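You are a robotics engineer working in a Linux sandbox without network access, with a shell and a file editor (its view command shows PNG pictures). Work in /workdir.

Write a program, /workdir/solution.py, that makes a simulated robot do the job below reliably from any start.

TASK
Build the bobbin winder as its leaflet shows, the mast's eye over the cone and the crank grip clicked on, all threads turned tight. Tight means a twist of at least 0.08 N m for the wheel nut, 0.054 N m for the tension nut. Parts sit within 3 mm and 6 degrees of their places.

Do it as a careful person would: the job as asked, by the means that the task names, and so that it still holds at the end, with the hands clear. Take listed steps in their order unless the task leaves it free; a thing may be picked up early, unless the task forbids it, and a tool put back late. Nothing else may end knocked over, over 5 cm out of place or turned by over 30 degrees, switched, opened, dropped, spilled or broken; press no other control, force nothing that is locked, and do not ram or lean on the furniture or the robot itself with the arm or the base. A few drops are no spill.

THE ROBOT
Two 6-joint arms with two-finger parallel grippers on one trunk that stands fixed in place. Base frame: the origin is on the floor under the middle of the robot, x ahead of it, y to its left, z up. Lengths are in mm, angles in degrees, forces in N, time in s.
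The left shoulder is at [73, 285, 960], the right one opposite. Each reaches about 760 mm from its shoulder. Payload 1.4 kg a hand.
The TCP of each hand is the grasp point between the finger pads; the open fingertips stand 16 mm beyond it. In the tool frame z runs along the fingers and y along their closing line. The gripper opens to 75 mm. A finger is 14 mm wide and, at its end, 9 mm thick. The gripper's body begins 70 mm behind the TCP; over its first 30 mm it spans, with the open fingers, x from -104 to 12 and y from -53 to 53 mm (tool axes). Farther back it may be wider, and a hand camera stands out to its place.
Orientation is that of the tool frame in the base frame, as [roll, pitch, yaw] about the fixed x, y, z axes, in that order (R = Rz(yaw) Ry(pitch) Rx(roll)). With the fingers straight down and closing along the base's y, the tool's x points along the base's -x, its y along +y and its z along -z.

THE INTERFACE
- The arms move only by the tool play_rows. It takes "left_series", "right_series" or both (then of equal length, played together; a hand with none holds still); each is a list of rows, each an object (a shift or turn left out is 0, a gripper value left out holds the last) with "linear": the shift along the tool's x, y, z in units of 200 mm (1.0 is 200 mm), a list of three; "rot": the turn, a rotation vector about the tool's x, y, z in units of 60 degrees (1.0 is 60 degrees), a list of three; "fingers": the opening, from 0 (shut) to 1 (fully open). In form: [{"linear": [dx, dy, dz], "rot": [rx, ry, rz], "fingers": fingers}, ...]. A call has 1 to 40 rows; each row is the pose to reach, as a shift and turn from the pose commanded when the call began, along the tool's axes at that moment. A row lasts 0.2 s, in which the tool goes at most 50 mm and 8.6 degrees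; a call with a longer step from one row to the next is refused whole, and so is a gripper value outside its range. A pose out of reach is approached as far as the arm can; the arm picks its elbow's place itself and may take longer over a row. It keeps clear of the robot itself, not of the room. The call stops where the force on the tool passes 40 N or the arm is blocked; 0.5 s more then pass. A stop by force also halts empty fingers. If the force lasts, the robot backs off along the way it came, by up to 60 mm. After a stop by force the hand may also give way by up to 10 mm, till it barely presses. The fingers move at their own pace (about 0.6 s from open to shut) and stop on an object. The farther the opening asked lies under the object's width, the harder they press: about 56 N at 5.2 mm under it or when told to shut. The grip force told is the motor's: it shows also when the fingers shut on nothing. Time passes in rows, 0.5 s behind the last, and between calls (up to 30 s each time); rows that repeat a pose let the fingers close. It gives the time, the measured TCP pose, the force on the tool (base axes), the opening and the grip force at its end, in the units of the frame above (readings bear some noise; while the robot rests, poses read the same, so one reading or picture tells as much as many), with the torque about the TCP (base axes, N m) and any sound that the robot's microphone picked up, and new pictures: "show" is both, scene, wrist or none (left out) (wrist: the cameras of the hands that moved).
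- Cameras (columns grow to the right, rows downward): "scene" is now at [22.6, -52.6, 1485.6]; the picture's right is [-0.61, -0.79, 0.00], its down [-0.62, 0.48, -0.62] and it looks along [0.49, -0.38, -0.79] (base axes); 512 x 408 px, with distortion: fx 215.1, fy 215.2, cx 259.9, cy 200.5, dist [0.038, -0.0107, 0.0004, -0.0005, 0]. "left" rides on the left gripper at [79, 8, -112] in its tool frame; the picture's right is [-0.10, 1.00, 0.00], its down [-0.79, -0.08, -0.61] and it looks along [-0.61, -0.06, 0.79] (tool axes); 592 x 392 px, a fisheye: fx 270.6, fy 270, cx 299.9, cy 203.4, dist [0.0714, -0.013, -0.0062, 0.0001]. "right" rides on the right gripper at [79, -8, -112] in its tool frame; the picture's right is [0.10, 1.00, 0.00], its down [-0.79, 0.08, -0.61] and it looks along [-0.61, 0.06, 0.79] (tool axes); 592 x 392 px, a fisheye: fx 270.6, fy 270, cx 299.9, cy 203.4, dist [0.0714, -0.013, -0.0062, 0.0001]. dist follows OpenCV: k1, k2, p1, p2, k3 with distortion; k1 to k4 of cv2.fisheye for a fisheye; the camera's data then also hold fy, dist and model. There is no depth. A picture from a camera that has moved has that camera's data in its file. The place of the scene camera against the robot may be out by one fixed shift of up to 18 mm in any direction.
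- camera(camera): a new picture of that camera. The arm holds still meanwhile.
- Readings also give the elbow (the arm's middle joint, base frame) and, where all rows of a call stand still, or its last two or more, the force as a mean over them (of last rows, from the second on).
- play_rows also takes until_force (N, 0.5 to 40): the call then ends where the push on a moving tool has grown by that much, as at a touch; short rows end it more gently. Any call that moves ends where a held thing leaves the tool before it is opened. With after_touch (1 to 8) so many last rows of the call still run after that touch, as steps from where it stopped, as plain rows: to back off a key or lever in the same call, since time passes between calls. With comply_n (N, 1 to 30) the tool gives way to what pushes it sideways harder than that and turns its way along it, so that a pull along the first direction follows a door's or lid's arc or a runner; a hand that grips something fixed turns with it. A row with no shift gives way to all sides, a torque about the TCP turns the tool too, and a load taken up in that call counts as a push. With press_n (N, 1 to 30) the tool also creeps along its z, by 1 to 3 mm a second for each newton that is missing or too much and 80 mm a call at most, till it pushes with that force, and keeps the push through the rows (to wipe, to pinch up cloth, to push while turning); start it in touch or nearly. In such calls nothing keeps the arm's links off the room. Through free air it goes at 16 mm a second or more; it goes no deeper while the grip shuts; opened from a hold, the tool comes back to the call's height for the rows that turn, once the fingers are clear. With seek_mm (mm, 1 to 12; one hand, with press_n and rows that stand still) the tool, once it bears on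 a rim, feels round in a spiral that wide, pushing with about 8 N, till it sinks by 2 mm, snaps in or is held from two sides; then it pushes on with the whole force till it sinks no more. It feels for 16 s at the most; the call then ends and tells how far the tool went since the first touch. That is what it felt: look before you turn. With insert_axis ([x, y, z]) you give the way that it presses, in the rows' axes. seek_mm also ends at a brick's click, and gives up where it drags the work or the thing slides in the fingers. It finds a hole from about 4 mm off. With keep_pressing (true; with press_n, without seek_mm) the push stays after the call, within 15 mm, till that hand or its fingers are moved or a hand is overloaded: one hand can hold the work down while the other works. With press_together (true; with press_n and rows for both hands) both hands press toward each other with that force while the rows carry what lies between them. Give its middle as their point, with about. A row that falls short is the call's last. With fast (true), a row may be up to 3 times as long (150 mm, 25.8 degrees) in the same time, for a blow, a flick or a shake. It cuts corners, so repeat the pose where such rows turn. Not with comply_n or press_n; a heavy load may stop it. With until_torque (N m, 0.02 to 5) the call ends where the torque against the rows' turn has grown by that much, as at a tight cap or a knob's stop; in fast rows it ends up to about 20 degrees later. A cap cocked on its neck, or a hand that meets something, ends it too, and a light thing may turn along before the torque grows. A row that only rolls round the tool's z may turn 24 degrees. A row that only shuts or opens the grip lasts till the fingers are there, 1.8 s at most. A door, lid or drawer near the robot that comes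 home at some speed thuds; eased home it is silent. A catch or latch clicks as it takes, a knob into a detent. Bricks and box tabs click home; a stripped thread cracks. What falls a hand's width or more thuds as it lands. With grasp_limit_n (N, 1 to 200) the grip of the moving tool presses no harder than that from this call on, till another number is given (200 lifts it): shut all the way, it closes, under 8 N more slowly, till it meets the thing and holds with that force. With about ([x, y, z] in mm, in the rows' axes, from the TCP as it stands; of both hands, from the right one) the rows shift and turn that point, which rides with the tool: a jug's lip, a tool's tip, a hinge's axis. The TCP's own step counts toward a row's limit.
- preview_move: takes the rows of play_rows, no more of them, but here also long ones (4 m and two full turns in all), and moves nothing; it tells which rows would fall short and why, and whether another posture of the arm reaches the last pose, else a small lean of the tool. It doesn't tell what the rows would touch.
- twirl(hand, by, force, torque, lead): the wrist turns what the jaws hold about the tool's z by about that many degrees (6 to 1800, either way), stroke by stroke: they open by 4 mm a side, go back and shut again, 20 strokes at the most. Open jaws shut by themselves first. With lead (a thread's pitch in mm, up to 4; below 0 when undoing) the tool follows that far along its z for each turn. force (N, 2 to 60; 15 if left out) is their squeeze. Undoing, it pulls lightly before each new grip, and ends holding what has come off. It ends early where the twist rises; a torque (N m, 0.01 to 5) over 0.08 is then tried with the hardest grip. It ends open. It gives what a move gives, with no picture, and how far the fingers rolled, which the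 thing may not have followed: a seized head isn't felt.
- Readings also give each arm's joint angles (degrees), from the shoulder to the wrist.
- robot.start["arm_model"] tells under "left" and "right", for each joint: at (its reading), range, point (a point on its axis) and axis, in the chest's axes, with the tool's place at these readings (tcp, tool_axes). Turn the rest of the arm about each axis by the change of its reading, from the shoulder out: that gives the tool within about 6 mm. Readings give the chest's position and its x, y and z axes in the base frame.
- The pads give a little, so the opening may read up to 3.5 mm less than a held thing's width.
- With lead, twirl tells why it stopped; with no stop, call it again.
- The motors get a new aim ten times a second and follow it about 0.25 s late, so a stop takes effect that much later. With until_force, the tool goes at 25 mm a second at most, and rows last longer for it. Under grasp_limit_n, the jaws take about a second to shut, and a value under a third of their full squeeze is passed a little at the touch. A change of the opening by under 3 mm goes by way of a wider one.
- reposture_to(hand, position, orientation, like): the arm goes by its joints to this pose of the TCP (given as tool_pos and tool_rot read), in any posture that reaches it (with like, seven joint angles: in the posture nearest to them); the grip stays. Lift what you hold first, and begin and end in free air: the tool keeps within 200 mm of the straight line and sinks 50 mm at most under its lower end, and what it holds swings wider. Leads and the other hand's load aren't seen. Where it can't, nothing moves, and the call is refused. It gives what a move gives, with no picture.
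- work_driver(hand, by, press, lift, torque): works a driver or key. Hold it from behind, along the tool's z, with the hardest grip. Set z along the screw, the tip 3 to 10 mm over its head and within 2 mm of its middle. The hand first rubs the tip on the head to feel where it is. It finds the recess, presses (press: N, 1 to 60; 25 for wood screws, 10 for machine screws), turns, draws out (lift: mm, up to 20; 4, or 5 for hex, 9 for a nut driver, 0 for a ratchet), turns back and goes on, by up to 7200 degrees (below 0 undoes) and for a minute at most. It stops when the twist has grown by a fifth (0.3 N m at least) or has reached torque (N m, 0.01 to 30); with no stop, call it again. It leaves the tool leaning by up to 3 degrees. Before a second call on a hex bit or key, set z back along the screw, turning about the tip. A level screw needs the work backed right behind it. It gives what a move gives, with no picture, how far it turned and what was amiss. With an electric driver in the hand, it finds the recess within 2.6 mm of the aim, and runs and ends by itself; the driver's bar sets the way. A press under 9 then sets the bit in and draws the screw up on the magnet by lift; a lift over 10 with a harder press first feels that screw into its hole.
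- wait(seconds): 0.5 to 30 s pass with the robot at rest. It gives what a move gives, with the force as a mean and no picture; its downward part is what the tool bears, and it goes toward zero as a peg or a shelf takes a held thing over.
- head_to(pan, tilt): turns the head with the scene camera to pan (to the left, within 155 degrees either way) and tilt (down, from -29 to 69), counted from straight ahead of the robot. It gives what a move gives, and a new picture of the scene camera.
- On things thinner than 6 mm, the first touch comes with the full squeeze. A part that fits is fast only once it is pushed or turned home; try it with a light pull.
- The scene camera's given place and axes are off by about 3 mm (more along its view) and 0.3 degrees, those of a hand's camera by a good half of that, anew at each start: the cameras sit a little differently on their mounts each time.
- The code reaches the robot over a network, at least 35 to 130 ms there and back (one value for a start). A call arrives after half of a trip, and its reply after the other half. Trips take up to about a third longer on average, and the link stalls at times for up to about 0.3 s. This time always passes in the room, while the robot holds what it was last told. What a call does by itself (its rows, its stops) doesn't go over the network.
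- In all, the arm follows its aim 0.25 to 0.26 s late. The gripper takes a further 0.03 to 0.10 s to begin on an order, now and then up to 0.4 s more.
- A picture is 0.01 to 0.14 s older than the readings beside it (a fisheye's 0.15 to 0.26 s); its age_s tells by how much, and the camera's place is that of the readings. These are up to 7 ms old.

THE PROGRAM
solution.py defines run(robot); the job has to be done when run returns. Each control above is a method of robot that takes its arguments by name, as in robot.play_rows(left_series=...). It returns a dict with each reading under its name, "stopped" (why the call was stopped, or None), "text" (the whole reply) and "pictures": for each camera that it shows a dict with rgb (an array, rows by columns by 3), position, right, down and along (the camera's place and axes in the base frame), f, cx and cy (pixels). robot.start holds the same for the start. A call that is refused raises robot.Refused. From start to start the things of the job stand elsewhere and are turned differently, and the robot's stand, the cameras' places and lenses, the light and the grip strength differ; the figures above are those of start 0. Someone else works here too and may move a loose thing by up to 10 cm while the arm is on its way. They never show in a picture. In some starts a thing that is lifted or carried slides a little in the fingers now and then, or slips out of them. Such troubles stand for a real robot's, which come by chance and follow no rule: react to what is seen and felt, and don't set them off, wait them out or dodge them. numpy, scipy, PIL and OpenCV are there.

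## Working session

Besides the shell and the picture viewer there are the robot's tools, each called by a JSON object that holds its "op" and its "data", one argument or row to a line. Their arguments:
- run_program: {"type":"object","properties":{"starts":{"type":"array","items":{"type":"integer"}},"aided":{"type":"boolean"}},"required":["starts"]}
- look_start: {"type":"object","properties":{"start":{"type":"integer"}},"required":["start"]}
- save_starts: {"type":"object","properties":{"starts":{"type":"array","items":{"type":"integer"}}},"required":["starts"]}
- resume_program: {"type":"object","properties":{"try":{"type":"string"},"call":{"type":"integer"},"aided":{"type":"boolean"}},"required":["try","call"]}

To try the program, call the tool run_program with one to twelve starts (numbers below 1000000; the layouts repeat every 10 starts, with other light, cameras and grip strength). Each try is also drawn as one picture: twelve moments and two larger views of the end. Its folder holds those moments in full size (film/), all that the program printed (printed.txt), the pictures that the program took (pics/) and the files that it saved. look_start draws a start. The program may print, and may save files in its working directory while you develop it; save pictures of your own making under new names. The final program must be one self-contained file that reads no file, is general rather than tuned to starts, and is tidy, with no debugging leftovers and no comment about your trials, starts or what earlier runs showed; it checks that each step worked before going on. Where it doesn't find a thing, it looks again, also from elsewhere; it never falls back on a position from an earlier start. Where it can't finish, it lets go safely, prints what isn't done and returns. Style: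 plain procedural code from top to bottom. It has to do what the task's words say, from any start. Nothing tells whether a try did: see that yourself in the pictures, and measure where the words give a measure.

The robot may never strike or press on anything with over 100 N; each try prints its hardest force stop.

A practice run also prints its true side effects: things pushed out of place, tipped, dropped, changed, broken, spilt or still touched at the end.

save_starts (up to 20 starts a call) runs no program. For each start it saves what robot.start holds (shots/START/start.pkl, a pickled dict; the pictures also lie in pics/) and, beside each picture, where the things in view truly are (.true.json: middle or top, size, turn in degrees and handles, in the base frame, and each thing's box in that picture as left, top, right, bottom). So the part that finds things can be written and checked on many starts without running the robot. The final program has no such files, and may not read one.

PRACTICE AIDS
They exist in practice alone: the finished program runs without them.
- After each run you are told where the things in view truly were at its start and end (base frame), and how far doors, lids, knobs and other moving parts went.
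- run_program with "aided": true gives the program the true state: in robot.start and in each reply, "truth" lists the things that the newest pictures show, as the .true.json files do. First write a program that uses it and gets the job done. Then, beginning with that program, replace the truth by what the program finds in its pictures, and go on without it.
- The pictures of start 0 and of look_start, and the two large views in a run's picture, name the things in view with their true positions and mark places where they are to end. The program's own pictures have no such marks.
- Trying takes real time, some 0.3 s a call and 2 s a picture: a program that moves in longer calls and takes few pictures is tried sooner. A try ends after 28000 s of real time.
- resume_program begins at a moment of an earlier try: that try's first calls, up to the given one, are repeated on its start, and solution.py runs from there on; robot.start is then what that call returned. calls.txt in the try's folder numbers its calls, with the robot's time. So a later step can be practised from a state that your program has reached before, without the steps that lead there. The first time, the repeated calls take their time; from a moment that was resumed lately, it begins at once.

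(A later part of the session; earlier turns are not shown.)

```bash
cd /workdir; cat src/d_see*
```

```text
# ------------------------------------------------------------------ pictures

# Ridges of the +y finger that show in its hand's camera, from the pad outward.
FINGER_BACK = np.array([(5.9, 2.7, 14.7), (7.75, 6.4, -14.3), (8.4, 14.5, -35.3)])
FINGER_FRONT = np.array([(-6.4, 0, 14.7), (-17.1, 0, 2.7), (-34.6, 0, -24.3)])


def camera_pose(picture):
    left, _, right = np.linalg.svd(np.column_stack([picture["right"], picture["down"], picture["along"]]))
    return pose(left @ right, picture["position"])


def project(view, points):
    """Pixels of points that are given in the camera's frame."""
    lens, k = view.lens, view.lens["dist"]
    x, y, z = np.moveaxis(points, -1, 0)
    r = np.hypot(x, y) + 1e-9
    if lens["model"] == "fisheye":
        angle = np.minimum(np.arctan2(r, z), 1.5)
        scale = angle * np.polyval([*k[::-1], 1], angle ** 2) / r
        x, y = x * scale, y * scale
    else:
        x, y = x / np.maximum(z, r / 1.8), y / np.maximum(z, r / 1.8)
        q = x * x + y * y
        scale = np.polyval([k[4], k[1], k[0], 1], q)
        x, y = x * scale + 2 * k[2] * x * y + k[3] * (q + 2 * x * x), y * scale + k[2] * (q + 2 * y * y) + 2 * k[3] * x * y
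    return np.stack([x * lens["f"] + lens["cx"], y * lens["fy"] + lens["cy"]], -1)


def pixels(view, points):
    return project(view, apply(inv(view.T), points))


def rays(view, uv):
    """Directions in the base frame of these pixels."""
    lens = view.lens
    matrix = np.array([[lens["f"], 0, lens["cx"]], [0, lens["fy"], lens["cy"]], [0, 0, 1]])
    undistort = cv2.fisheye.undistortPoints if lens["model"] == "fisheye" else cv2.undistortPoints
    xy = undistort(np.array(uv, float).reshape(-1, 1, 2), matrix, np.array(lens["dist"], float))[:, 0]
    return unit(np.column_stack([xy, np.ones(len(xy))])) @ view.T[:3, :3].T


def at_height(view, uv, z):
    along = rays(view, uv)
    return view.T[:3, 3] + along * ((z - view.T[2, 3]) / np.minimum(along[:, 2:], -0.02))


def sample(image, uv, smooth=cv2.INTER_LINEAR):
    """The image's values at these pixels; zero outside it."""
    flat = np.reshape(uv, (-1, 2)).astype(np.float32)
    padded = np.resize(flat, (len(flat) // 1024 + 1, 1024, 2))
    values = cv2.remap(image, padded, None, smooth).reshape(-1, *image.shape[2:])
    return values[:len(flat)].reshape(np.shape(uv)[:-1] + image.shape[2:])


def shown(view, uv):
    return sample(view.open, uv, cv2.INTER_NEAREST) > 0


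def mount(hand, fault=None):
    """The camera's pose in the tool frame."""
    arm = job.arms[hand]
    return arm.mount @ motion((arm.fault if fault is None else fault)[..., 6:12])


def eye_of(view, fault=None):
    return tool_at(view.hand, view.q + bend(view.hand, view.q, view.play, fault), fault) @ mount(view.hand, fault)


def view_of(picture, hand=None):
    """A picture with its camera's pose and a mask of the pixels that the hand leaves open."""
    lens = {key: picture[key] for key in ("f", "fy", "cx", "cy", "dist", "model")}
    view = Record(rgb=picture["rgb"], lens=lens, hand=hand, T=camera_pose(picture), maps={})
    logs = cv2.GaussianBlur(np.log(view.rgb.astype(np.float32) + 20), (0, 0), 0.9)
    view.slopes = cv2.Sobel(logs, -1, 1, 0) / 8, cv2.Sobel(logs, -1, 0, 1) / 8
    view.open = np.zeros(view.rgb.shape[:2], np.uint8)
    view.open[3:-3, 3:-3] = 1
    if hand:
        arm = job.arms[hand]
        view.q, view.play, view.width = arm.q, arm.play, arm.width
        view.T = eye_of(view)
        rows, columns = np.indices(view.open.shape)
        view.open[np.hypot(columns - lens["cx"], rows - lens["cy"]) > 300] = 0
        hidden = np.zeros_like(view.open)
        hidden[272:, 125:475] = 1
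        outline = np.vstack([[(6, 0, 15)], FINGER_BACK, [(8, 23, -48), (8, 26, -66), (-20, 20, -75), (-60, 0, -62)], FINGER_FRONT[::-1]])
        for side in (1, -1):
            finger = (outline + [0, arm.width / 2, 0]) * [1, side, 1]
            cv2.fillPoly(hidden, [project(view, apply(inv(mount(hand)), finger)).round().astype(np.int32)], 1)
        view.open[cv2.dilate(hidden, np.ones((5, 5), np.uint8)) > 0] = 0
    return view


def look(hand):
    return view_of(job.robot.camera(camera=hand)["pictures"][hand], hand)


# ------------------------------------------------------------------ outlines

def circuit(s, gap):
    """Centres and outward directions of points round a solid."""
    a, b = s.half
    count = max(4, int(np.pi / 2 * s.r.max() / gap)) if s.r.max() > 1 else 1
    corners = np.array([(a, b), (-a, b), (-a, -b), (a, -b), (a, b)])
    centres, angles = [], []
    for k in range(4):
        straight = int(np.ceil(norm(corners[k + 1] - corners[k]) / gap))
        share = np.r_[np.zeros(count), (np.arange(straight) + 0.5) / max(straight, 1)]
        centres.append(corners[k] + share[:, None] * (corners[k + 1] - corners[k]))
        angles.append((k + np.r_[(np.arange(count) + 0.5) / count, np.ones(straight)]) * np.pi / 2)
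    centres, angles = np.vstack(centres), np.concatenate(angles)
    return np.column_stack([centres, 0 * angles]), np.column_stack([np.cos(angles), np.sin(angles), 0 * angles])


def solid_edges(s, eye, gap):
    """Rows of place, tangent, outward direction and weight (1 for the outline, 0.5 for a ridge)."""
    eye = apply(inv(s.T), eye)
    centres, out = circuit(s, gap)
    r, z = np.r_[s.bore, s.r, s.bore, s.bore], np.r_[s.z[0], s.z, s.z[-1], s.z[0]]
    dr, dz = np.diff(r), np.diff(z)
    length = np.hypot(dr, dz) + 1e-9
    nr, nz = dz / length, -dr / length
    facing = nr[:, None] * (np.sum((eye - centres) * out, 1) - r[:-1, None]) + nz[:, None] * (eye[2] - z[:-1, None])
    rows = []
    for i in range(1, len(r) - (1 if s.bore else 2)):
        below, above = facing[i - 1] > 0, facing[i] > 0
        if dr[i - 1] * dz[i] - dz[i - 1] * dr[i] > 0:
            sharp = nr[i - 1] * nr[i] + nz[i - 1] * nz[i] < 0.75
            rows.append(np.column_stack([centres + r[i] * out + z[i] * UP, np.cross(UP, out),
                                         unit((nr[i - 1] + nr[i]) * out + (nz[i - 1] + nz[i]) * UP),
                                         np.where(below != above, 1, 0.5)])[(below != above) | (below & sharp)])
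    corner = abs(out[:, :2]).min(1) > 1e-6
    for i in np.flatnonzero(dz[:len(r) - 3] > 1.5):
        before, after = np.roll(facing[i], 1), np.roll(facing[i], -1)
        lines = [(out[k], centres[k], 0.5) for k in np.flatnonzero(corner & (before > 0) & (after > 0) & (r[i] < 1))]
        for k in np.flatnonzero((facing[i] > 0) != (after > 0)):
            share, j = facing[i, k] / (facing[i, k] - after[k]), (k + 1) % len(out)
            lines.append((unit(out[k] + share * (out[j] - out[k])), centres[k if corner[k] else j], 1))
        for side, centre, weight in lines:
            count = int(length[i] / gap) + 1
            along = (np.arange(count)[:, None] + 0.5) / count
            rest = np.r_[unit(dr[i] * side + dz[i] * UP), nr[i] * side + nz[i] * UP, weight]
            rows.append(np.column_stack([centre + (r[i] + along * dr[i]) * side + (z[i] + along * dz[i]) * UP, np.tile(rest, (count, 1))]))
    E = np.vstack(rows)
    return np.column_stack([apply(s.T, E[:, :3]), E[:, 3:6] @ s.T[:3, :3].T, E[:, 6:9] @ s.T[:3, :3].T, E[:, 9]])


def hides(s, points, eye, grow=0.0):
    """Which points the solid hides from the eye."""
    back = inv(s.T)
    points = apply(back, points)
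    way = apply(back, eye) - points
    way[abs(way) < 1e-6] = 1e-6
    wide = s.half + s.r.max() + grow
    a, b = (np.r_[-wide, s.z[0] - grow] - points) / way, (np.r_[wide, s.z[-1] + grow] - points) / way
    enter, leave = np.maximum(np.minimum(a, b).max(1), 0), np.minimum(np.maximum(a, b).min(1), 1)
    hit = leave > enter
    if hit.any():
        share = enter[hit, None] + (leave - enter)[hit, None] * (np.arange(24) + 0.5) / 24
        inside = points[hit, None] + share[..., None] * way[hit, None]
        radius = norm(np.maximum(abs(inside[..., :2]) - s.half, 0), axis=-1)
        hit[hit] = ((radius < np.interp(inside[..., 2], s.z, s.r) + grow) & (radius >= s.bore - grow)).any(1)
    return hit


def outline(view, shape, T, cover=()):
    """The edges of a shape at T that neither it nor the solids in cover hide, in the shape's frame."""
    eye = apply(inv(T), view.T[:3, 3])
    gap = np.clip(norm(eye) / 130, 1, 3)
    E = np.vstack([solid_edges(s, eye, gap * (2.5 if s.half.max() > 20 else 1)) for s in shape])
    for s in shape:
        E = E[~hides(s, E[:, :3] + 0.3 * E[:, 6:9] + 0.3 * unit(eye - E[:, :3]), eye)]
    for s in cover:
        E = E[~hides(s, apply(T, E[:, :3] + 2.5 * unit(eye - E[:, :3])), view.T[:3, 3], 0.8)]
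    return E


def in_picture(view, E, T):
    """Pixels and outward normals of edge points."""
    seen = inv(view.T) @ T
    uv, ahead, outside = project(view, apply(seen, E[:, :3] + 0.1 * np.array([0 * E[:, :3], E[:, 3:6], E[:, 6:9]])))
    normal = unit(ahead - uv)[:, ::-1] * [1, -1]
    return uv, normal * np.where(np.sum(normal * (outside - uv), 1) < 0, -1, 1)[:, None]


def nearest_edges(image, uv, normal, reach):
    """Distance along each normal to the likeliest edge in the picture, and that edge's contrast."""
    offsets = np.arange(-reach - 1, reach + 1.01, 0.5)
    colours = sample(image, uv[:, None] + offsets[:, None] * normal[:, None], cv2.INTER_CUBIC)
    slope = norm(colours[:, 2:] - colours[:, :-2], axis=2)
    contrast = (slope / (colours[:, 1:-1].mean(2) + 25))[:, 1:-1]
    contrast = contrast * ((slope[:, 1:-1] >= slope[:, :-2]) & (slope[:, 1:-1] > slope[:, 2:]))
    best = np.argmax(np.clip(contrast, 0, 0.15) ** 0.5 * np.exp(-0.5 * (offsets[2:-2] / (0.6 * reach)) ** 2), 1)
    i = np.arange(len(uv))
    a, b, c = slope[i, best], slope[i, best + 1], slope[i, best + 2]
    return offsets[best + 2] + 0.25 * np.clip((a - c) / np.minimum(a - 2 * b + c, -1e-6), -1, 1), contrast[i, best]


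def fit_edges(view, edges_at, T, spread, reaches, expected=None):
    """Fits edges to the picture from the pose T on. spread is the doubt about the expected pose.

    Gives the pose, what the picture tells about it (info), the share of edges that were met
    (score) and their number.
    """
    image, expected, grown = view.rgb.astype(np.float32), T if expected is None else expected, 0.0
    prior = np.zeros((7, 7))
    prior[:6, :6], prior[6, 6] = inv(spread) if np.ndim(spread) == 2 else np.diag(1 / np.square(spread)), 1 / 0.3 ** 2
    for reach in reaches:
        E, uv, normal = edges_at(T)
        if len(E) < 8:
            return Record(T=expected, info=np.zeros((6, 6)), score=0.0, count=0, view=view)
        offset, contrast = nearest_edges(image, uv, normal, reach)
        offset = offset - grown
        met = np.clip(contrast / 0.06, 0, 1) ** 2 / (1 + (offset / (0.3 * reach + 0.2)) ** 2) ** 2
        moved = project(view, apply(inv(view.T) @ T, E[:, :3] + 0.05 * np.eye(3)[:, None]))
        slopes = np.sum((moved - uv) * normal, -1).T / 0.05
        J = np.column_stack([np.radians(np.cross(E[:, :3], slopes)), slopes, np.ones(len(E))])
        weight = met * E[:, 9] / (0.45 * reach) ** 2
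        info = J.T @ (J * weight[:, None])
        step = np.linalg.solve(info + prior, J.T @ (weight * offset) - prior @ np.r_[step_of(inv(expected) @ T), grown])
        T, grown = T @ motion(step[:6]), grown + step[6]
    info = info[:6, :6] - np.outer(info[6, :6], info[6, :6]) / (info[6, 6] + prior[6, 6])
    return Record(T=T, info=info, score=np.average(met, weights=E[:, 9]), count=len(E), view=view)


def visible_edges(view, shape, T, cover):
    E = outline(view, shape, T, cover)
    uv, normal = in_picture(view, E, T)
    keep = shown(view, uv)
    return E[keep], uv[keep], normal[keep]


def edge_strength(view, uv, normal):
    across = sample(view.slopes[0], uv) * normal[..., :1] + sample(view.slopes[1], uv) * normal[..., 1:]
    return np.minimum(norm(across, axis=-1), 0.1)


def fit(view, shape, T, spread, search=0.0, cover=(), guesses=(np.eye(4),)):
    """Fits a shape that is expected at T. Each guess about it is first shifted by up to search mm on the level."""
    starts, distance = [(0, T)], norm(T[:3, 3] - view.T[:3, 3])
    if search:
        grid = np.arange(0, search + 0.1, distance / 200)
        grid = np.r_[-grid[:0:-1], grid]
        shifts = np.stack(np.meshgrid(grid, grid, [0]), -1).reshape(-1, 3)
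        for start in T @ np.array(guesses):
            E, _, normal = visible_edges(view, shape, start, cover)
            some = slice(None, None, len(E) // 110 + 1)
            if len(E) > 8:
                places = pixels(view, apply(start, E[some, :3]) + shifts[:, None])
                scores = (edge_strength(view, places, normal[some]) * shown(view, places)) @ E[some, 9] / E[some, 9].sum()
                scores *= 1 - 0.2 * (norm(shifts, axis=1) / search) ** 2
                for _ in range(max(3 // len(guesses), 1)):
                    best = shifts[np.argmax(scores)]
                    starts.append((scores.max(), shift(*best) @ start))
                    scores[norm(shifts - best, axis=1) < distance / 70] = 0
    reaches = (7, 5, 4, 3, 3, 2, 2) if len(guesses) > 1 else (4, 3, 3, 2, 2)
    starts.sort(key=lambda start: -start[0])
    return max((fit_edges(view, lambda at: visible_edges(view, shape, at, cover), start, spread, reaches, T)
                for rating, start in starts[:4] if rating >= 0.8 * starts[0][0]), key=lambda found: found.score)


def fit_fingers(view):
    rows = []
    for ridge, out in ((FINGER_BACK, (0, 1, 0)), (FINGER_FRONT, (-1, -1, 0))):
        for a, b in zip(ridge, ridge[1:]):
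            points = a + np.linspace(0.08, 0.92, 12)[:, None] * (b - a) + [0, view.width / 2, 0]
            rows.append(np.column_stack([points, np.tile(np.r_[unit(b - a), out, 1], (12, 1))]))
    E = np.vstack(rows)
    E = np.vstack([E, E * [1, -1, 1, 1, -1, 1, 1, -1, 1, 1]])
    return fit_edges(view, lambda at: (E, *in_picture(view, E, at)), view.T @ inv(mount(view.hand)),
                     (0.3, 0.3, 0.3, 2, 2, 2), (8, 6, 4, 3, 2, 2))


# ------------------------------------------------------------------ calibration

def remember(found, site=None):
    """Keeps a fit for the calibration: of a thing that stands at this site, or of the hand's own fingers."""
    view = found.view
    doubt = np.array([0.15, 0.15, 0.15, 0.6, 0.6, 0.6] if site else [0.1, 0.1, 0.1, 0.5, 0.5, 0.5])
    weight = found.info - found.info @ np.linalg.solve(found.info + np.diag(doubt ** -2), found.info)
    job.sightings.append(Record(hand=view.hand, q=view.q, play=view.play, seen=inv(view.T) @ found.T,
                                weight=weight, site=site, slopes=None))


def sighting_miss(s, fault):
    if s.site is None:
        return step_of(mount(s.hand, fault) @ s.seen)
    return step_of(inv(s.site.T) @ eye_of(s, fault) @ s.seen)


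def calibrate():
    """Adjusts both arms' faults, and the sites, to all sightings."""
    sites, size = list({id(s.site): s.site for s in job.sightings if s.site}.values()), len(USUAL_FAULT)
    column = {id(site): 2 * size + 3 * i for i, site in enumerate(sites)}
    prior = np.r_[np.tile(FAULT_SPREAD, 2), np.full(3 * len(sites), 30.0)] ** -2
    for _ in range(3):
        info = np.diag(prior)
        pull = prior * np.concatenate([USUAL_FAULT - job.arms[hand].fault for hand in HANDS] + [np.zeros(3 * len(sites))])
        for s in job.sightings:
            fault = job.arms[s.hand].fault
            miss = sighting_miss(s, fault)
            if s.slopes is None:
                s.slopes = (sighting_miss(s, fault + 0.01 * np.eye(size)) - miss).T / 0.01
            J, used = s.slopes, size * HANDS.index(s.hand) + np.arange(size)
            if s.site:
                J, used = np.column_stack([J, -np.eye(6)[:, 2:5]]), np.r_[used, column[id(s.site)] + np.arange(3)]
            weight = s.weight / (1 + miss @ s.weight @ miss / 20)
            info[np.ix_(used, used)] += J.T @ weight @ J
            pull[used] -= J.T @ weight @ miss
        step = np.linalg.solve(info, pull)
        for i, hand in enumerate(HANDS):
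            job.arms[hand].fault = job.arms[hand].fault + step[size * i:size * (i + 1)]
        for site in sites:
            site.T = site.T @ motion(np.r_[0, 0, step[column[id(site)]:][:3], 0])
```

```bash
cd /workdir; cat src/e_room*
```

```text
# ------------------------------------------------------------------ the room

LEAFLET_WIDTH, LEAFLET_LEAN = 416.0, 20.0
LEAFLET = [solid([(0.1, 0), (0.1, 312)], at=turn("y", LEAFLET_LEAN) @ shift(1.5, 0, 0), half=(1.5, LEAFLET_WIDTH / 2))]
TRUNK = [(box((-250, -400, 800), (165, 400, 855)), 8.0)] + [
    (solid([(55, -110), (55, 40)], at=shift(*shoulder(hand))), 8.0) for hand in HANDS]


def flat_map(view, frame, xs, ys):
    """The picture laid on a grid in the frame's xy plane, as log colours; NaN where it shows nothing."""
    x, y = np.meshgrid(xs, ys, indexing="ij")
    uv = pixels(view, apply(frame, np.stack([x, y, 0 * x], -1)))
    return np.where(shown(view, uv)[..., None], np.log(sample(view.rgb, uv).astype(np.float32) + 10), np.nan)


def band(grey, rows, columns):
    """For each cell, the mean over a rectangle that is given relative to it."""
    mean = cv2.blur(grey, (columns[1] - columns[0], rows[1] - rows[0]))
    return np.roll(mean, (-(rows[0] + rows[1]) // 2, -(columns[0] + columns[1]) // 2), (0, 1))


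def best_place(view, centre, yaws, reach, rate, z=0.0):
    """The level pose round centre that rate likes best; rate gets a grey map with cells of 4 mm."""
    grid, best = np.arange(-reach - 300, reach + 300, 4.0), (-np.inf, None)
    for yaw in yaws:
        frame = shift(centre[0], centre[1], TABLE) @ turn("z", yaw)
        grey = flat_map(view, frame @ shift(0, 0, z), grid, grid).mean(2)
        scores = rate(np.nan_to_num(grey, nan=np.nanmedian(grey)).astype(np.float32))[75:-75, 75:-75]
        i, j = np.unravel_index(np.argmax(scores), scores.shape)
        if scores[i, j] > best[0]:
            best = scores[i, j], frame @ shift(grid[i + 75], grid[j + 75], 0)
    return best


def rate_base(grey):
    """A dark, even plate of 260 x 100 mm with something lighter on all sides."""
    inside = np.maximum.reduce([band(grey, (a, a + 15), (-10, 10)) for a in (-30, -15, 0, 15)])
    sides = [band(grey, (a, a + 28), c) for a in (-28, 0) for c in ((-19, -15), (15, 19))]
    sides += [band(grey, r, (-10, 10)) for r in ((-39, -35), (35, 39))]
    steps = np.minimum(np.array(sides) - inside, 0.5)
    return steps.mean(0) + steps.min(0)


def rate_leaflet(grey):
    """The light foot of the leaflet, with the darker table before it."""
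    steps = [band(grey, (0, 3), (c, c + 26)) - band(grey, (-3, 0), (c, c + 26)) for c in range(-52, 52, 26)]
    return np.minimum(steps, 0.7).mean(0)


def centre_leaflet(view, leaflet):
    """Shifts the leaflet along its foot to where its two sides show."""
    ys, half = np.arange(-340, 340, 2.0), int(LEAFLET_WIDTH / 4)
    grey = flat_map(view, leaflet @ turn("y", LEAFLET_LEAN - 90), np.arange(10, 150, 4.0), ys).mean(2)
    rise = np.clip(np.nan_to_num(grey[:, 4:] - grey[:, :-4]), -0.5, 0.5).sum(0)
    return leaflet @ shift(0, ys[half + 2:][np.argmax(rise[:-2 * half] - rise[2 * half:])], 0)


def find_tape(view):
    """The bench's frame: on the rightmost yellow tape, with x along it and away from the robot."""
    ys, found = np.arange(-700, 500, 3.0), []
    for yaw in np.arange(-85, 85, 1.0):
        r, g, b = np.moveaxis(flat_map(view, turn("z", yaw) @ shift(0, 0, TABLE), np.arange(200, 900, 8.0), ys), 2, 0)
        yellow = np.nan_to_num(g - b - abs(r - g))
        ridge = np.clip(yellow - np.maximum(np.roll(yellow, 5, 1), np.roll(yellow, -5, 1)), -0.02, 0.25).mean(0)
        found += [(score, yaw, y) for score, y in zip(np.convolve(ridge, [0.25, 0.5, 0.25], "same"), ys) if score > 0.02]
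    score, yaw, y = max(found, default=(0, 0, 0))
    score, yaw, y = max([f for f in found if f[0] > 0.6 * score and f[2] < y - 300] or [(score, yaw, y)])
    return score, turn("z", yaw) @ shift(0, y, TABLE)


def find_bench(view):
    """The poses of the bench (level with the leaflet's foot), the leaflet and the base, or None."""
    tape_score, bench = find_tape(view)
    yaw = heading(bench[:3, 0])
    leaflet_score, leaflet = max((best_place(view, apply(bench, (x, -250, 0)), yaw + np.arange(-7, 8), 100, rate_leaflet)
                                  for x in (550, 700, 850)), key=lambda found: found[0])
    leaflet = centre_leaflet(view, leaflet)
    bench = bench @ shift((inv(bench) @ leaflet)[0, 3], 0, 0)
    _, base = best_place(view, apply(bench, (-170, -220, 0)), range(0, 180, 5), 140, rate_base, 15)
    base_score, base = best_place(view, base[:3, 3], heading(base[:3, 0]) + np.arange(-4, 5), 16, rate_base, 15)
    return (bench, leaflet, base) if tape_score > 0.04 and leaflet_score > 0.3 and base_score > 0.25 else None


def find_wall(views, bench):
    """How far right of the tape the table meets the side wall."""
    ys, steps = np.arange(-650, -550, 2.0), 0
    for view in views:
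        grey = flat_map(view, bench, np.arange(-380, 120, 5.0), ys).mean(2)
        steps = steps + np.clip(np.nan_to_num(np.roll(grey, 3, 1) - np.roll(grey, -3, 1)), -0.3, 0.3).sum(0)
    return -ys[4:-4][np.argmax(np.convolve(steps, np.ones(5), "same")[4:-4])]


def set_room(bench, leaflet, wall, doubt):
    """Notes the fixed obstacles, each with a padding for the doubt about its place."""
    job.bench, job.leaflet, job.wall = bench, leaflet, wall
    other_leaflet = [solid([(0.1, 0), (0.1, 312)], at=turn("y", LEAFLET_LEAN) @ shift(1.5, 380, 0), half=(1.5, 300))]
    job.room = [(box((-400, -1200, 700), (1500, 1200, TABLE)), 0.0), *TRUNK,
                (placed([box((-1500, -wall - 200, -100), (900, -wall, 900))], bench)[0], doubt),
                (placed(LEAFLET, leaflet)[0], doubt), (placed(other_leaflet, bench)[0], 22.0)]


def sight_gaps(eyes, target, slabs):
    """How narrowly the line from each eye to the target passes the obstacles."""
    share = np.linspace(0.1, 0.88, 20)[:, None]
    return clearance(eyes[..., None, :] + share * (target - eyes[..., None, :]), np.zeros(20), slabs, 15.0).min(-1)


def viewpoints(hand, target, distances):
    """Free tool poses from which the hand's camera shows the target above the fingers."""
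    distance, tilt, yaw = (a.ravel() for a in np.meshgrid(distances, range(-30, 50, 10), range(-60, 61, 15)))
    middle = apply(job.arms[hand].mount, unit(np.array([0, -0.38, 1])) * distance[:, None])
    tools = shift(*target) @ pointing(heading(target - shoulder(hand)) + yaw, tilt) @ pose(place=-middle)
    tools = tools[gaps_at(hand, tools, 75, obstacles(hand, parked=True), load_of(hand)).min(-1) > 25]
    return tools[sight_gaps((tools @ mount(hand))[:, :3, 3], target, slabs_of(TRUNK)) > 0] if len(tools) else tools


def rate_views(hand, target, distance, before=(), skip=()):
    """Viewpoints and their costs: best from this distance, steeply, and not as in the pictures before."""
    tools = viewpoints(hand, target, distance * np.array([1, 1.2, 1.5, 1.9]))
    if not len(tools):
        return tools, np.zeros(0)
    eyes = (tools @ mount(hand))[:, :3, 3]
    away = unit(eyes - target)
    cost = norm(eyes - target, axis=1) / distance + 1.2 * (1 - away[:, 2]) + (joints_for(hand, tools)[:, 5] / 130) ** 2
    cost += np.maximum(10 - sight_gaps(eyes, target, obstacles(skip=skip, room=False)), 0) / 8
    for view in before:
        cost += np.maximum(0.7 - norm(away - unit(view.T[:3, 3] - target), axis=1), 0) * 2
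    return tools, cost


def look_at(target, distance, hands=HANDS, before=(), skip=()):
    """A picture of the target from the hand that sees it best."""
    options = [(c + 0.15 * is_parked(hand), hand, T) for hand in hands for T, c in zip(*rate_views(hand, target, distance, before, skip))]
    if not options:
        raise Trouble("no hand can look at that place")
    _, hand, T = min(options, key=lambda option: option[0])
    travel(hand, T, None if job.arms[hand].holds else 75)
    return look(hand)


def scan_bench():
    """Pictures that cover the bench between the leaflet, the wall and the other kit."""
    targets = [apply(job.bench, (x, y, 10)) for y, xs in zip(np.linspace(30, 110 - job.wall, 3), [(-130, -320), (-320, -130), (-70, -300)])
               for x in xs]
    return [look_at(target, 270) for target in targets]


def others(thing, near, reach=260):
    """The solids of the other things round a place."""
    return [s for t in job.things if t is not thing and t.T is not None and norm(where(t)[:2, 3] - near[:2]) < reach
            for s in placed(t.shape, where(t))]


def sight_base(view, search=0.0, keep=True):
    """Fits the base in a picture, widening the search as needed, and keeps a good fit for the calibration."""
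    base, cover = job.base, others(job.base, job.base.T[:3, 3])
    found = fit(view, base.shape, base.T, (0.6, 0.6, 0.6, 3, 3, 2), 0, cover)
    if search > 0 or found.score < 0.55 and found.count > 70:
        guesses = ([np.eye(4)] if not search else turn("z", np.arange(-24, 25, 3)) if search > 60 else
                   [turn("z", a) @ shift(0, 0, z) for a in (-6, -3, 0, 3, 6) for z in (-12, 0, 12)])
        again = fit(view, base.shape, base.T, (3, 3, 4, 30, 30, 12), search or 8, cover if search < 60 else (), guesses)
        found = again if again.score > found.score + 0.02 else found
    found.good = found.score > 0.5 and found.count > 70
    if found.good and keep:
        remember(found, base)
    return found


def where(thing):
    for hand, arm in job.arms.items():
        if arm.holds is thing:
            return tool(hand) @ thing.in_hand
    return thing.T


def calibrate_arm(hand):
    """Looks at the base from several sides; gives the pictures."""
    spots, views, been = viewpoints(hand, job.base.T[:3, 3], (230, 300, 380, 470)), [], []
    if not len(spots):
        return views
    distance = norm(spots[:, :3, 3] - job.base.T[:3, 3], axis=1)
    joints = joints_for(hand, spots)
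    been.append(np.argmin(abs(distance - 220) + 3 * abs(joints[:, 5]) + abs(lean(spots) - 170)))
    for _ in range(5):
        been.append(np.argmax(norm(joints[:, None] - joints[been], axis=2).min(1) - 0.15 * distance))
    for spot in spots[been[:1] + sorted(been[1:], key=lambda i: joints[i, 5])]:
        travel(hand, spot, 75)
        view = look(hand)
        fingers = fit_fingers(view)
        if fingers.score > 0.45:
            remember(fingers)
        known = sum(s.hand == hand and s.site is job.base for s in job.sightings)
        if not any(s.site for s in job.sightings):
            job.base.T = max((job.base.T @ turn("z", a) for a in (0, 180)),
                             key=lambda T: fit(view, job.base.shape, T, (3, 3, 4, 30, 30, 10), 45).score)
        sight_base(view, 45 if known < 2 else 20)
        calibrate()
        views.append(view)
    return views


def new_thing(kind, T=None):
    thing = Record(kind=kind, shape=SHAPES[kind], T=T, doubt=None, seat=None, done=False, wrong_yaws=[])
    job.things.append(thing)
    return thing


def wake(robot):
    """Takes over the robot's start readings and draws both arms back."""
    vars(job).clear()
    vars(job).update(robot=robot, things=[], sightings=[], heard=[], room=TRUNK, unknown=[], rng=np.random.default_rng(0), arms={
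        hand: Record(q=None, aim=None, play=0.0, fault=USUAL_FAULT, holds=None) for hand in HANDS})
    note_readings(robot.start)
    for hand, arm in job.arms.items():
        arm.mount = inv(arm.aim) @ camera_pose(robot.start["pictures"][hand])
    for hand in HANDS:
        take_over(hand)
    for hand in HANDS:
        slide(hand, parking(hand), 25)


def survey_room():
    """Finds the bench and the base with the head camera, then calibrates both arms on the base."""
    first = job.robot.start["head pan, tilt"][0]
    for pan, tilt in ((first, 55), (first - 20, 50), (first + 20, 50), (0, 45)):
        scene = view_of(call("head_to", pan=pan, tilt=tilt)["pictures"]["scene"])
        found = find_bench(scene)
        if found:
            break
    else:
        raise Trouble("the bench and the winder's base were not found")
    bench, leaflet, base = found
    wall = find_wall([scene], bench)
    set_room(bench, leaflet, wall, 25.0)
    job.base, views = new_thing("base", base), []
    job.unknown = [(placed([box((-430, -wall, 0), (0, 150, 80))], bench)[0], 0.0)]
    for hand in sorted(HANDS, key=lambda h: norm(shoulder(h) - base[:3, 3])):
        views += calibrate_arm(hand)[:1]
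    for view in scan_bench():
        sight_base(view, 20)
        views.append(view)
    calibrate()
    for view in views:
        view.T = eye_of(view)
    offset = shift(*(job.base.T - base)[:3, 3])
    set_room(offset @ bench, offset @ leaflet, find_wall(views, offset @ bench), 7.0)
    return views
```

```bash
cd /workdir; cat src/f_find*
```

```text
# ------------------------------------------------------------------ finding the parts

def on_bench(points, margin=0.0):
    """Which points lie over the part of the bench where the winder's parts can be."""
    x, y = np.moveaxis(apply(inv(job.bench), points)[..., :2], -1, 0)
    return (x > -430 + margin) & (x < 200) & (y > margin - job.wall) & (y < 160 - margin) & (
        apply(inv(job.leaflet), points)[..., 0] < 200 * (y < (inv(job.bench) @ job.leaflet)[1, 3] - LEAFLET_WIDTH / 2) - margin)


def tints(view):
    """For each pixel, how much lighter, redder and yellower than the table it is."""
    if not hasattr(view, "tints"):
        r, g, b = np.moveaxis(np.log(view.rgb.astype(np.float32) + 10), 2, 0)
        image = np.dstack([(r + g + b) / 3, r - g, g - b])
        uv = np.stack(np.meshgrid(np.arange(4, image.shape[1], 8.0), np.arange(4, image.shape[0], 8.0)), -1)
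        table = shown(view, uv) & on_bench(at_height(view, uv, TABLE), 15).reshape(uv.shape[:2])
        cells = sample(image, uv)
        usual = np.median(cells[table if table.sum() > 20 else shown(view, uv)], 0)
        plain = (table & np.all(abs(cells - usual) < (0.35, 0.06, 0.06), -1)).astype(np.float32)
        light = cv2.GaussianBlur(plain * (cells[..., 0] - usual[0]), (0, 0), 4) / (cv2.GaussianBlur(plain, (0, 0), 4) + 0.02)
        view.tints = image - usual
        view.tints[..., 0] -= cv2.resize(light, image.shape[1::-1])
    return view.tints


def silhouette(view, shape, T, cover):
    """Pixels that a shape at T covers, and the solids in cover leave open."""
    corners = pixels(view, np.vstack([apply(s.T, np.array([(x, y, z) for x in (-1, 1) for y in (-1, 1) for z in s.z[[0, -1]]])
                                            * np.r_[s.half + s.r.max(), 1]) for s in placed(shape, T)]))
    low, high = corners.min(0), corners.max(0)
    step = max(np.sqrt(np.prod(high - low) / 500), 0.7)
    uv = np.stack(np.meshgrid(np.arange(low[0], high[0], step), np.arange(low[1], high[1], step)), -1).reshape(-1, 2)
    uv = uv[shown(view, uv)] if len(uv) else uv
    if len(uv) < 10:
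        return uv[:0]
    eye, along = view.T[:3, 3], rays(view, uv)
    covered = np.any([hides(s, eye + 1000 * along, eye) for s in placed(shape, T)], 0)
    for s in cover:
        covered &= ~hides(s, eye + (norm(T[:3, 3] - eye) - 12) * along, eye)
    return uv[covered]


def likeness(tint, kind):
    """How well pixels match the colour of this kind of thing, from 0 to 1."""
    light, red, yellow = LOOKS[kind]
    hue = np.exp(-0.5 * ((tint[..., 1] - red) ** 2 + (tint[..., 2] - yellow) ** 2) / (0.05 + 0.22 * np.hypot(red, yellow)) ** 2)
    return hue * np.clip(tint[..., 0] / light, 0, 1) if light else hue


def sharpness(view, points):
    """How well a picture shows these points; zero where it doesn't."""
    eye = view.T[:3, 3]
    over_trunk = eye[0] + (points[..., 0] - eye[0]) * (eye[2] - 855) / (eye[2] - points[..., 2]) < 172
    return shown(view, pixels(view, points)) * ~(over_trunk & (eye[2] > 855)) * (200 / norm(points - eye, axis=-1)) ** 3


def best_views(views, point, count):
    rated = sorted(((sharpness(view, point + [(0, 0, 0), (12, 0, 0), (-12, 0, 0), (0, 12, 0), (0, -12, 0)]).min(), i)
                    for i, view in enumerate(views)), reverse=True)
    return [views[i] for rate, i in rated[:count] if rate > 0.15 * rated[0][0]]


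def blur_of(view, thing):
    """The doubt about the camera's own pose, as it bears on a thing in the picture."""
    return np.diag(np.repeat([0.3, 0.5 + norm(thing.T[:3, 3] - view.T[:3, 3]) / 200], 3) ** 2)


def fit_thing(view, thing, search=0.0):
    cover = others(thing, thing.T[:3, 3])
    found = fit(view, thing.shape, thing.T, thing.doubt + blur_of(view, thing), search, cover)
    covered = silhouette(view, thing.shape, found.T, cover)
    found.colour = likeness(sample(tints(view), covered), thing.kind).mean() if len(covered) else 0.0
    found.good = found.score > 0.42 and found.colour > 0.15
    return found


def sight(view, thing, search=0.0):
    """Fits a thing in a picture; a good fit corrects its pose and narrows the doubt about it."""
    found, blur = fit_thing(view, thing, search), blur_of(view, thing)
    if found.good:
        weight = found.info - found.info @ np.linalg.solve(found.info + inv(blur), found.info)
        thing.T = thing.T @ motion(thing.doubt @ np.linalg.solve(thing.doubt + blur, step_of(inv(thing.T) @ found.T)))
        thing.doubt = inv(inv(thing.doubt) + weight)
    return found


def suppose(thing, T, across, tipping=0.3, high=0.3):
    """Takes a thing to be at T, give or take so many mm across, degrees of tipping and mm in height."""
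    round_ = lean(T) < 20 and thing.kind not in ("board", "block", "wheel", "mast")
    frame = np.kron(np.eye(2), T[:3, :3])
    thing.T, thing.doubt = T, frame.T @ np.diag(np.square([tipping, tipping, 0.3 if round_ else 3, across, across, high])) @ frame


def middle_of(thing):
    return apply(thing.T, (-12, -8, 90) if thing.kind == "mast" else (0, 0, thing.shape[0].z[-1] / 2))


CELL = 2.0
BENCH_GRID = np.stack(np.meshgrid(np.arange(-450, 200, CELL), np.arange(-640, 180, CELL), [0], indexing="ij"), -1)[:, :, 0]


def bench_map(views, kind, height):
    """Points of the bench at this height, and how much all pictures together show this kind's colour there."""
    points = apply(job.bench, BENCH_GRID + height * UP)
    total, weights = np.zeros(points.shape[:2]), np.full(points.shape[:2], 0.01)
    for view in views:
        if height not in view.maps:
            view.maps[height] = pixels(view, points).astype(np.float32), sharpness(view, points).astype(np.float16)
        uv, weight = view.maps[height]
        total += weight * cv2.remap(likeness(tints(view), kind).astype(np.float32), uv, None, cv2.INTER_LINEAR)
        weights += weight
    return points, (total / weights).astype(np.float32)


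def patches(views, kind, height, half, radius, count, taken):
    """Level poses, best first, of patches of this kind's colour that have the form of a rounded slab."""
    points, like = bench_map(views, kind, height)
    side = np.arange(-int((max(half) + radius + 14) / CELL), int((max(half) + radius + 14) / CELL) + 1) * CELL
    cells, yaws, scores = np.stack(np.meshgrid(side, side, indexing="ij"), -1), np.arange(0, 180, min(180, 330 / (max(half) + 1e-9))), []
    for yaw in yaws:
        out = norm(np.maximum(abs(cells @ turn("z", yaw)[:2, :2]) - half, 0), axis=-1) - radius
        inside, around = out < 0, (out > 4) & (out < 12)
        scores.append(cv2.filter2D(like, -1, (inside / inside.sum() - 1.3 * around / around.sum()).astype(np.float32)))
    best, found = np.max(scores, 0) * on_bench(points) * np.exp(-(np.maximum(BENCH_GRID[..., 1] - 20, 0) / 70) ** 2), []
    for thing in taken:
        s = placed(thing.shape, thing.T)[0]
        best[norm(np.maximum(abs(apply(inv(s.T), points))[..., :2] - s.half, 0), axis=-1) < s.r.max() + 3] = 0
    while len(found) < count and best.max() > 0.04:
        i, j = np.unravel_index(np.argmax(best), best.shape)
        yaw = heading(job.bench[:3, 0]) + yaws[np.argmax([score[i, j] for score in scores])]
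        found.append((best[i, j], shift(*points[i, j, :2], TABLE) @ turn("z", yaw)))
        best[norm(points - points[i, j], axis=-1) < radius + max(half) + 10] = 0
    return found


def judge(views, thing, search):
    """A guess: how well the thing, as it is supposed to be, explains its best pictures, and its fitted pose."""
    fits = [sight(view, thing, search) for view in best_views(views, middle_of(thing), 3)]
    return Record(rating=sum(found.score + 0.25 * found.colour for found in fits) * 1.1 / (len(fits) + 0.4), T=thing.T, doubt=thing.doubt)


def upright(thing):
    return thing.T is not None and lean(thing.T) < 20


def first(kind):
    return next((thing for thing in job.things if thing.kind == kind and thing.T is not None), None)


def turn_to_crank(views, wheel, within=180):
    """Turns the wheel's pose to where the light top of its crank pin shows; tells whether it showed."""
    poses, light = wheel.T @ turn("z", np.arange(-within, within, 1.5)), 0
    tops, views = apply(poses, [(*CRANK, CRANK_TOP)])[:, 0], best_views(views, wheel.T[:3, 3], 3)
    beside = [apply(poses @ turn("z", angle), [(*CRANK, CRANK_TOP)])[:, 0] for angle in (-10, 10)]
    cover = others(wheel, wheel.T[:3, 3]) + placed(wheel.shape[:1], wheel.T)
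    for view in views:
        tint = cv2.GaussianBlur(tints(view), (0, 0), 1.2)
        top, rim = sample(tint, pixels(view, tops)), sample(tint, pixels(view, np.array(beside))).mean(0)
        free = shown(view, pixels(view, tops)) & ~np.any([hides(s, tops, view.T[:3, 3], 2) for s in cover], 0)
        light = light + free * (top[:, 0] - rim[:, 0] - 0.3 * abs(top[:, 1]) + 0.3 * rim[:, 1]) / len(views)
    if np.max(light) < 0.3:
        return False
    found = fit(views[0], wheel.shape[1:], poses[np.argmax(light)], (0.05, 0.05, 0.05, 1.5, 1.5, 0.1), 1.5, cover)
    wheel.T = found.T if found.score > 0.35 and len(views) == 1 else poses[np.argmax(light)]
    return found.score > 0.35


def guess_upright(views, thing):
    """Guesses about a thing that stands on the table or on one of the board's stands."""
    body, board = thing.shape[0], first("board")
    taken = [t for t in job.things if t is not thing and upright(t) and (t is not board or LOOKS[thing.kind] == WOOD)]
    found, guesses = patches(views, thing.kind, 6 * round(min(0.6 * body.z[-1], 24) / 6), body.half, body.r.max(), 9, taken), []
    places = [(strength, T) for strength, T in found if strength > 0.25 * found[0][0]]
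    if board and thing.kind in ("washer", "disc"):
        places += [(0.8, T) for T in board.T @ shift(np.array([-60, 0, 60]), 0, STAND)
                   if all(norm((T - t.T)[:2, 3]) > 15 for t in taken)]
    for strength, T in places:
        suppose(thing, T, 7)
        if thing.kind == "wheel":
            judge(views, thing, 16)
            turn_to_crank(views, thing)
            suppose(thing, thing.T, 4)
        guesses.append(judge(views, thing, 6 + 0.3 * max(body.r.max(), body.z[-1] / 2, body.half.min())))
        guesses[-1].rating += 0.25 * strength
    return guesses


def guess_rod(views, rod):
    """Guesses about the rod in either end of its block."""
    guesses, block = [], first("block")
    for x in (-25, 25) if block else ():
        suppose(rod, block.T @ shift(x, 0, 6), 1.5, 1.5)
        guesses.append(judge(views, rod, 3))
    return guesses


def ridge(views, starts, ends, radius):
    """How clearly the pictures show a thin bar between each start and end."""
    total = np.zeros(starts.shape[:-1])
    for view in views:
        points = starts[..., None, :] + np.linspace(0.1, 0.9, 14)[:, None] * (ends - starts)[..., None, :]
        across = unit(np.cross((ends - starts)[..., None, :], points - view.T[:3, 3]))
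        uv = pixels(view, points)
        step = pixels(view, points + across) - uv
        reach = radius + 2 / norm(step, axis=-1, keepdims=True)
        middle, left, right = (sample(tints(view), uv + side * reach * step) for side in (0, 1, -1))
        contrast = np.minimum(norm(middle - left, axis=-1), norm(middle - right, axis=-1)) - 2 * abs(middle[..., 1:]).max(-1) * 0.2
        total = total + (np.clip(contrast, 0, 0.3) * shown(view, uv)).mean(-1)
    return total / max(len(views), 1) / 0.3


def rate_mast(views, poses):
    """How clearly the pictures show the mast's black foot, its stem and its arm in these poses (rows)."""
    foot, neck, bend, eye = np.moveaxis(apply(poses, [(0, 0, 0), (0, 0, MAST_FOOT), (0, 0, MAST_TOP), (*MAST_EYE, MAST_TOP)]), 1, 0)
    along = apply(poses, np.array([3, 8, 15, 22, 29, 36, 41, -11, -8, 52, 55])[:, None] * UP)
    black = sum(likeness(sample(tints(view), pixels(view, along)), "tyre") for view in views) / len(views)
    sunk = np.maximum(TABLE + 2 - np.minimum(np.minimum(foot[:, 2], bend[:, 2]), eye[:, 2]), 0) / 20 + (eye[:, 2] - TABLE) / 1000
    return np.column_stack([0.5 * ridge(views, foot, neck, 5) + 0.8 * (black[:, :7].mean(1) - black[:, 7:].mean(1)),
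                            ridge(views, neck, bend, 2), ridge(views, bend, eye, 2) - sunk])


def polish_mast(views, mast, T):
    """A list with the guess that comes of nudging this pose of the mast, or an empty one."""
    near = best_views(views, apply(T, (0, 0, 90)), 4)
    for size in (1, 0.7, 0.4) if near else ():
        nudges = motion(job.rng.normal(0, size, (300, 6)) * (1.2, 1.2, 4, 1.5, 1.5, 2) * (np.arange(300) > 0)[:, None])
        tried = T @ shift(0, 0, 60) @ nudges @ shift(0, 0, -60)
        shows = rate_mast(near, tried)
        T, shows = tried[np.argmax(shows.sum(1))], shows[np.argmax(shows.sum(1))]
    if not near or shows.min() < 0.15 or not on_bench(apply(T, [(0, 0, 20), (0, 0, MAST_TOP)]), -15).all():
        return []
    suppose(mast, T, 2, 2, 1.5)
    guess = judge(views, mast, 0)
    guess.rating = 0.75 * guess.rating + 0.25 * shows.min() + 0.3 * shows.mean()
    return [guess]


def guess_mast(views, mast):
    """Guesses about the lying mast: first its black foot, then its stem, then its arm."""
    guesses, taken = [], [t for t in job.things if t is not mast and upright(t) and t.kind not in ("block", "rod")]
    for _, foot in patches(views, "tyre", 6, np.array([16.0, 0.0]), 4.5, 5, taken):
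        yaw, rise, side = (a.ravel() for a in np.meshgrid(np.r_[-13:14, 167:194], np.arange(-2, 13, 2.0), (-2, 0, 2)))
        poses = foot @ turn("z", yaw) @ shift(0, side, 5) @ turn("y", 90 - rise) @ shift(0, 0, -MAST_FOOT / 2)
        stems = ridge(best_views(views, foot[:3, 3], 4), *np.moveaxis(apply(poses, [(0, 0, MAST_FOOT), (0, 0, MAST_TOP)]), 1, 0), 2)
        roll, along = (a.ravel() for a in np.meshgrid(np.arange(0, 360, 4.0), np.arange(-12, 13, 2.0)))
        poses = poses[np.argmax(stems - rise / 300)] @ shift(0, 0, along) @ turn("z", roll)
        near = best_views(views, apply(poses[0], (0, 0, 90)), 4)
        if stems.max() > 0.15 and near:
            shows = rate_mast(near, poses).sum(1)
            for _ in range(3):
                guesses += polish_mast(views, mast, poses[np.argmax(shows)])
                shows[abs(wrap(roll - roll[np.argmax(shows)])) < 30] = -9
    return guesses


def guesses_about(views, thing):
    guesses = {"mast": guess_mast, "rod": guess_rod}.get(thing.kind, guess_upright)(views, thing)
    thing.T = None
    return sorted(guesses, key=lambda guess: -guess.rating)


def find(views, thing):
    """Finds a thing in these pictures; where they leave a doubt, it adds closer ones of the likeliest places."""
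    checked = []
    for _ in range(6):
        guesses = guesses_about(views, thing)
        if not guesses:
            return False
        best = guesses[0]
        rival = max([g.rating for g in guesses if norm((g.T - best.T) @ (-30, 0, 0, 1) if thing.kind == "mast" else (g.T - best.T)[:3, 3]) > 15
                     and thing.kind != "disc"], default=0)
        unchecked = [g for g in guesses if all(norm((g.T - T)[:3, 3]) > 25 for T in checked)]
        if best.rating > max(0.8, rival + 0.2) or best.rating > 0.7 and not any(g is best for g in unchecked):
            thing.T, thing.doubt = best.T, best.doubt
            return True
        if not unchecked:
            return False
        thing.T = unchecked[0].T
        checked.append(thing.T)
        views.append(look_at(middle_of(thing), 200, before=best_views(views, middle_of(thing), 1), skip=[thing]))
    thing.T = None
    return False


def find_parts(views):
    """Finds the plainest things first, since they tell where the others can't be."""
    for kind in ("wheel", "cone", "board", "block", "rod", "washer", "disc", "disc", "seat", "crank grip", "bobbin",
                 "tension nut", "tyre", "wheel nut", "mast", "spindle", "spring"):
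        find(views, new_thing(kind))
```

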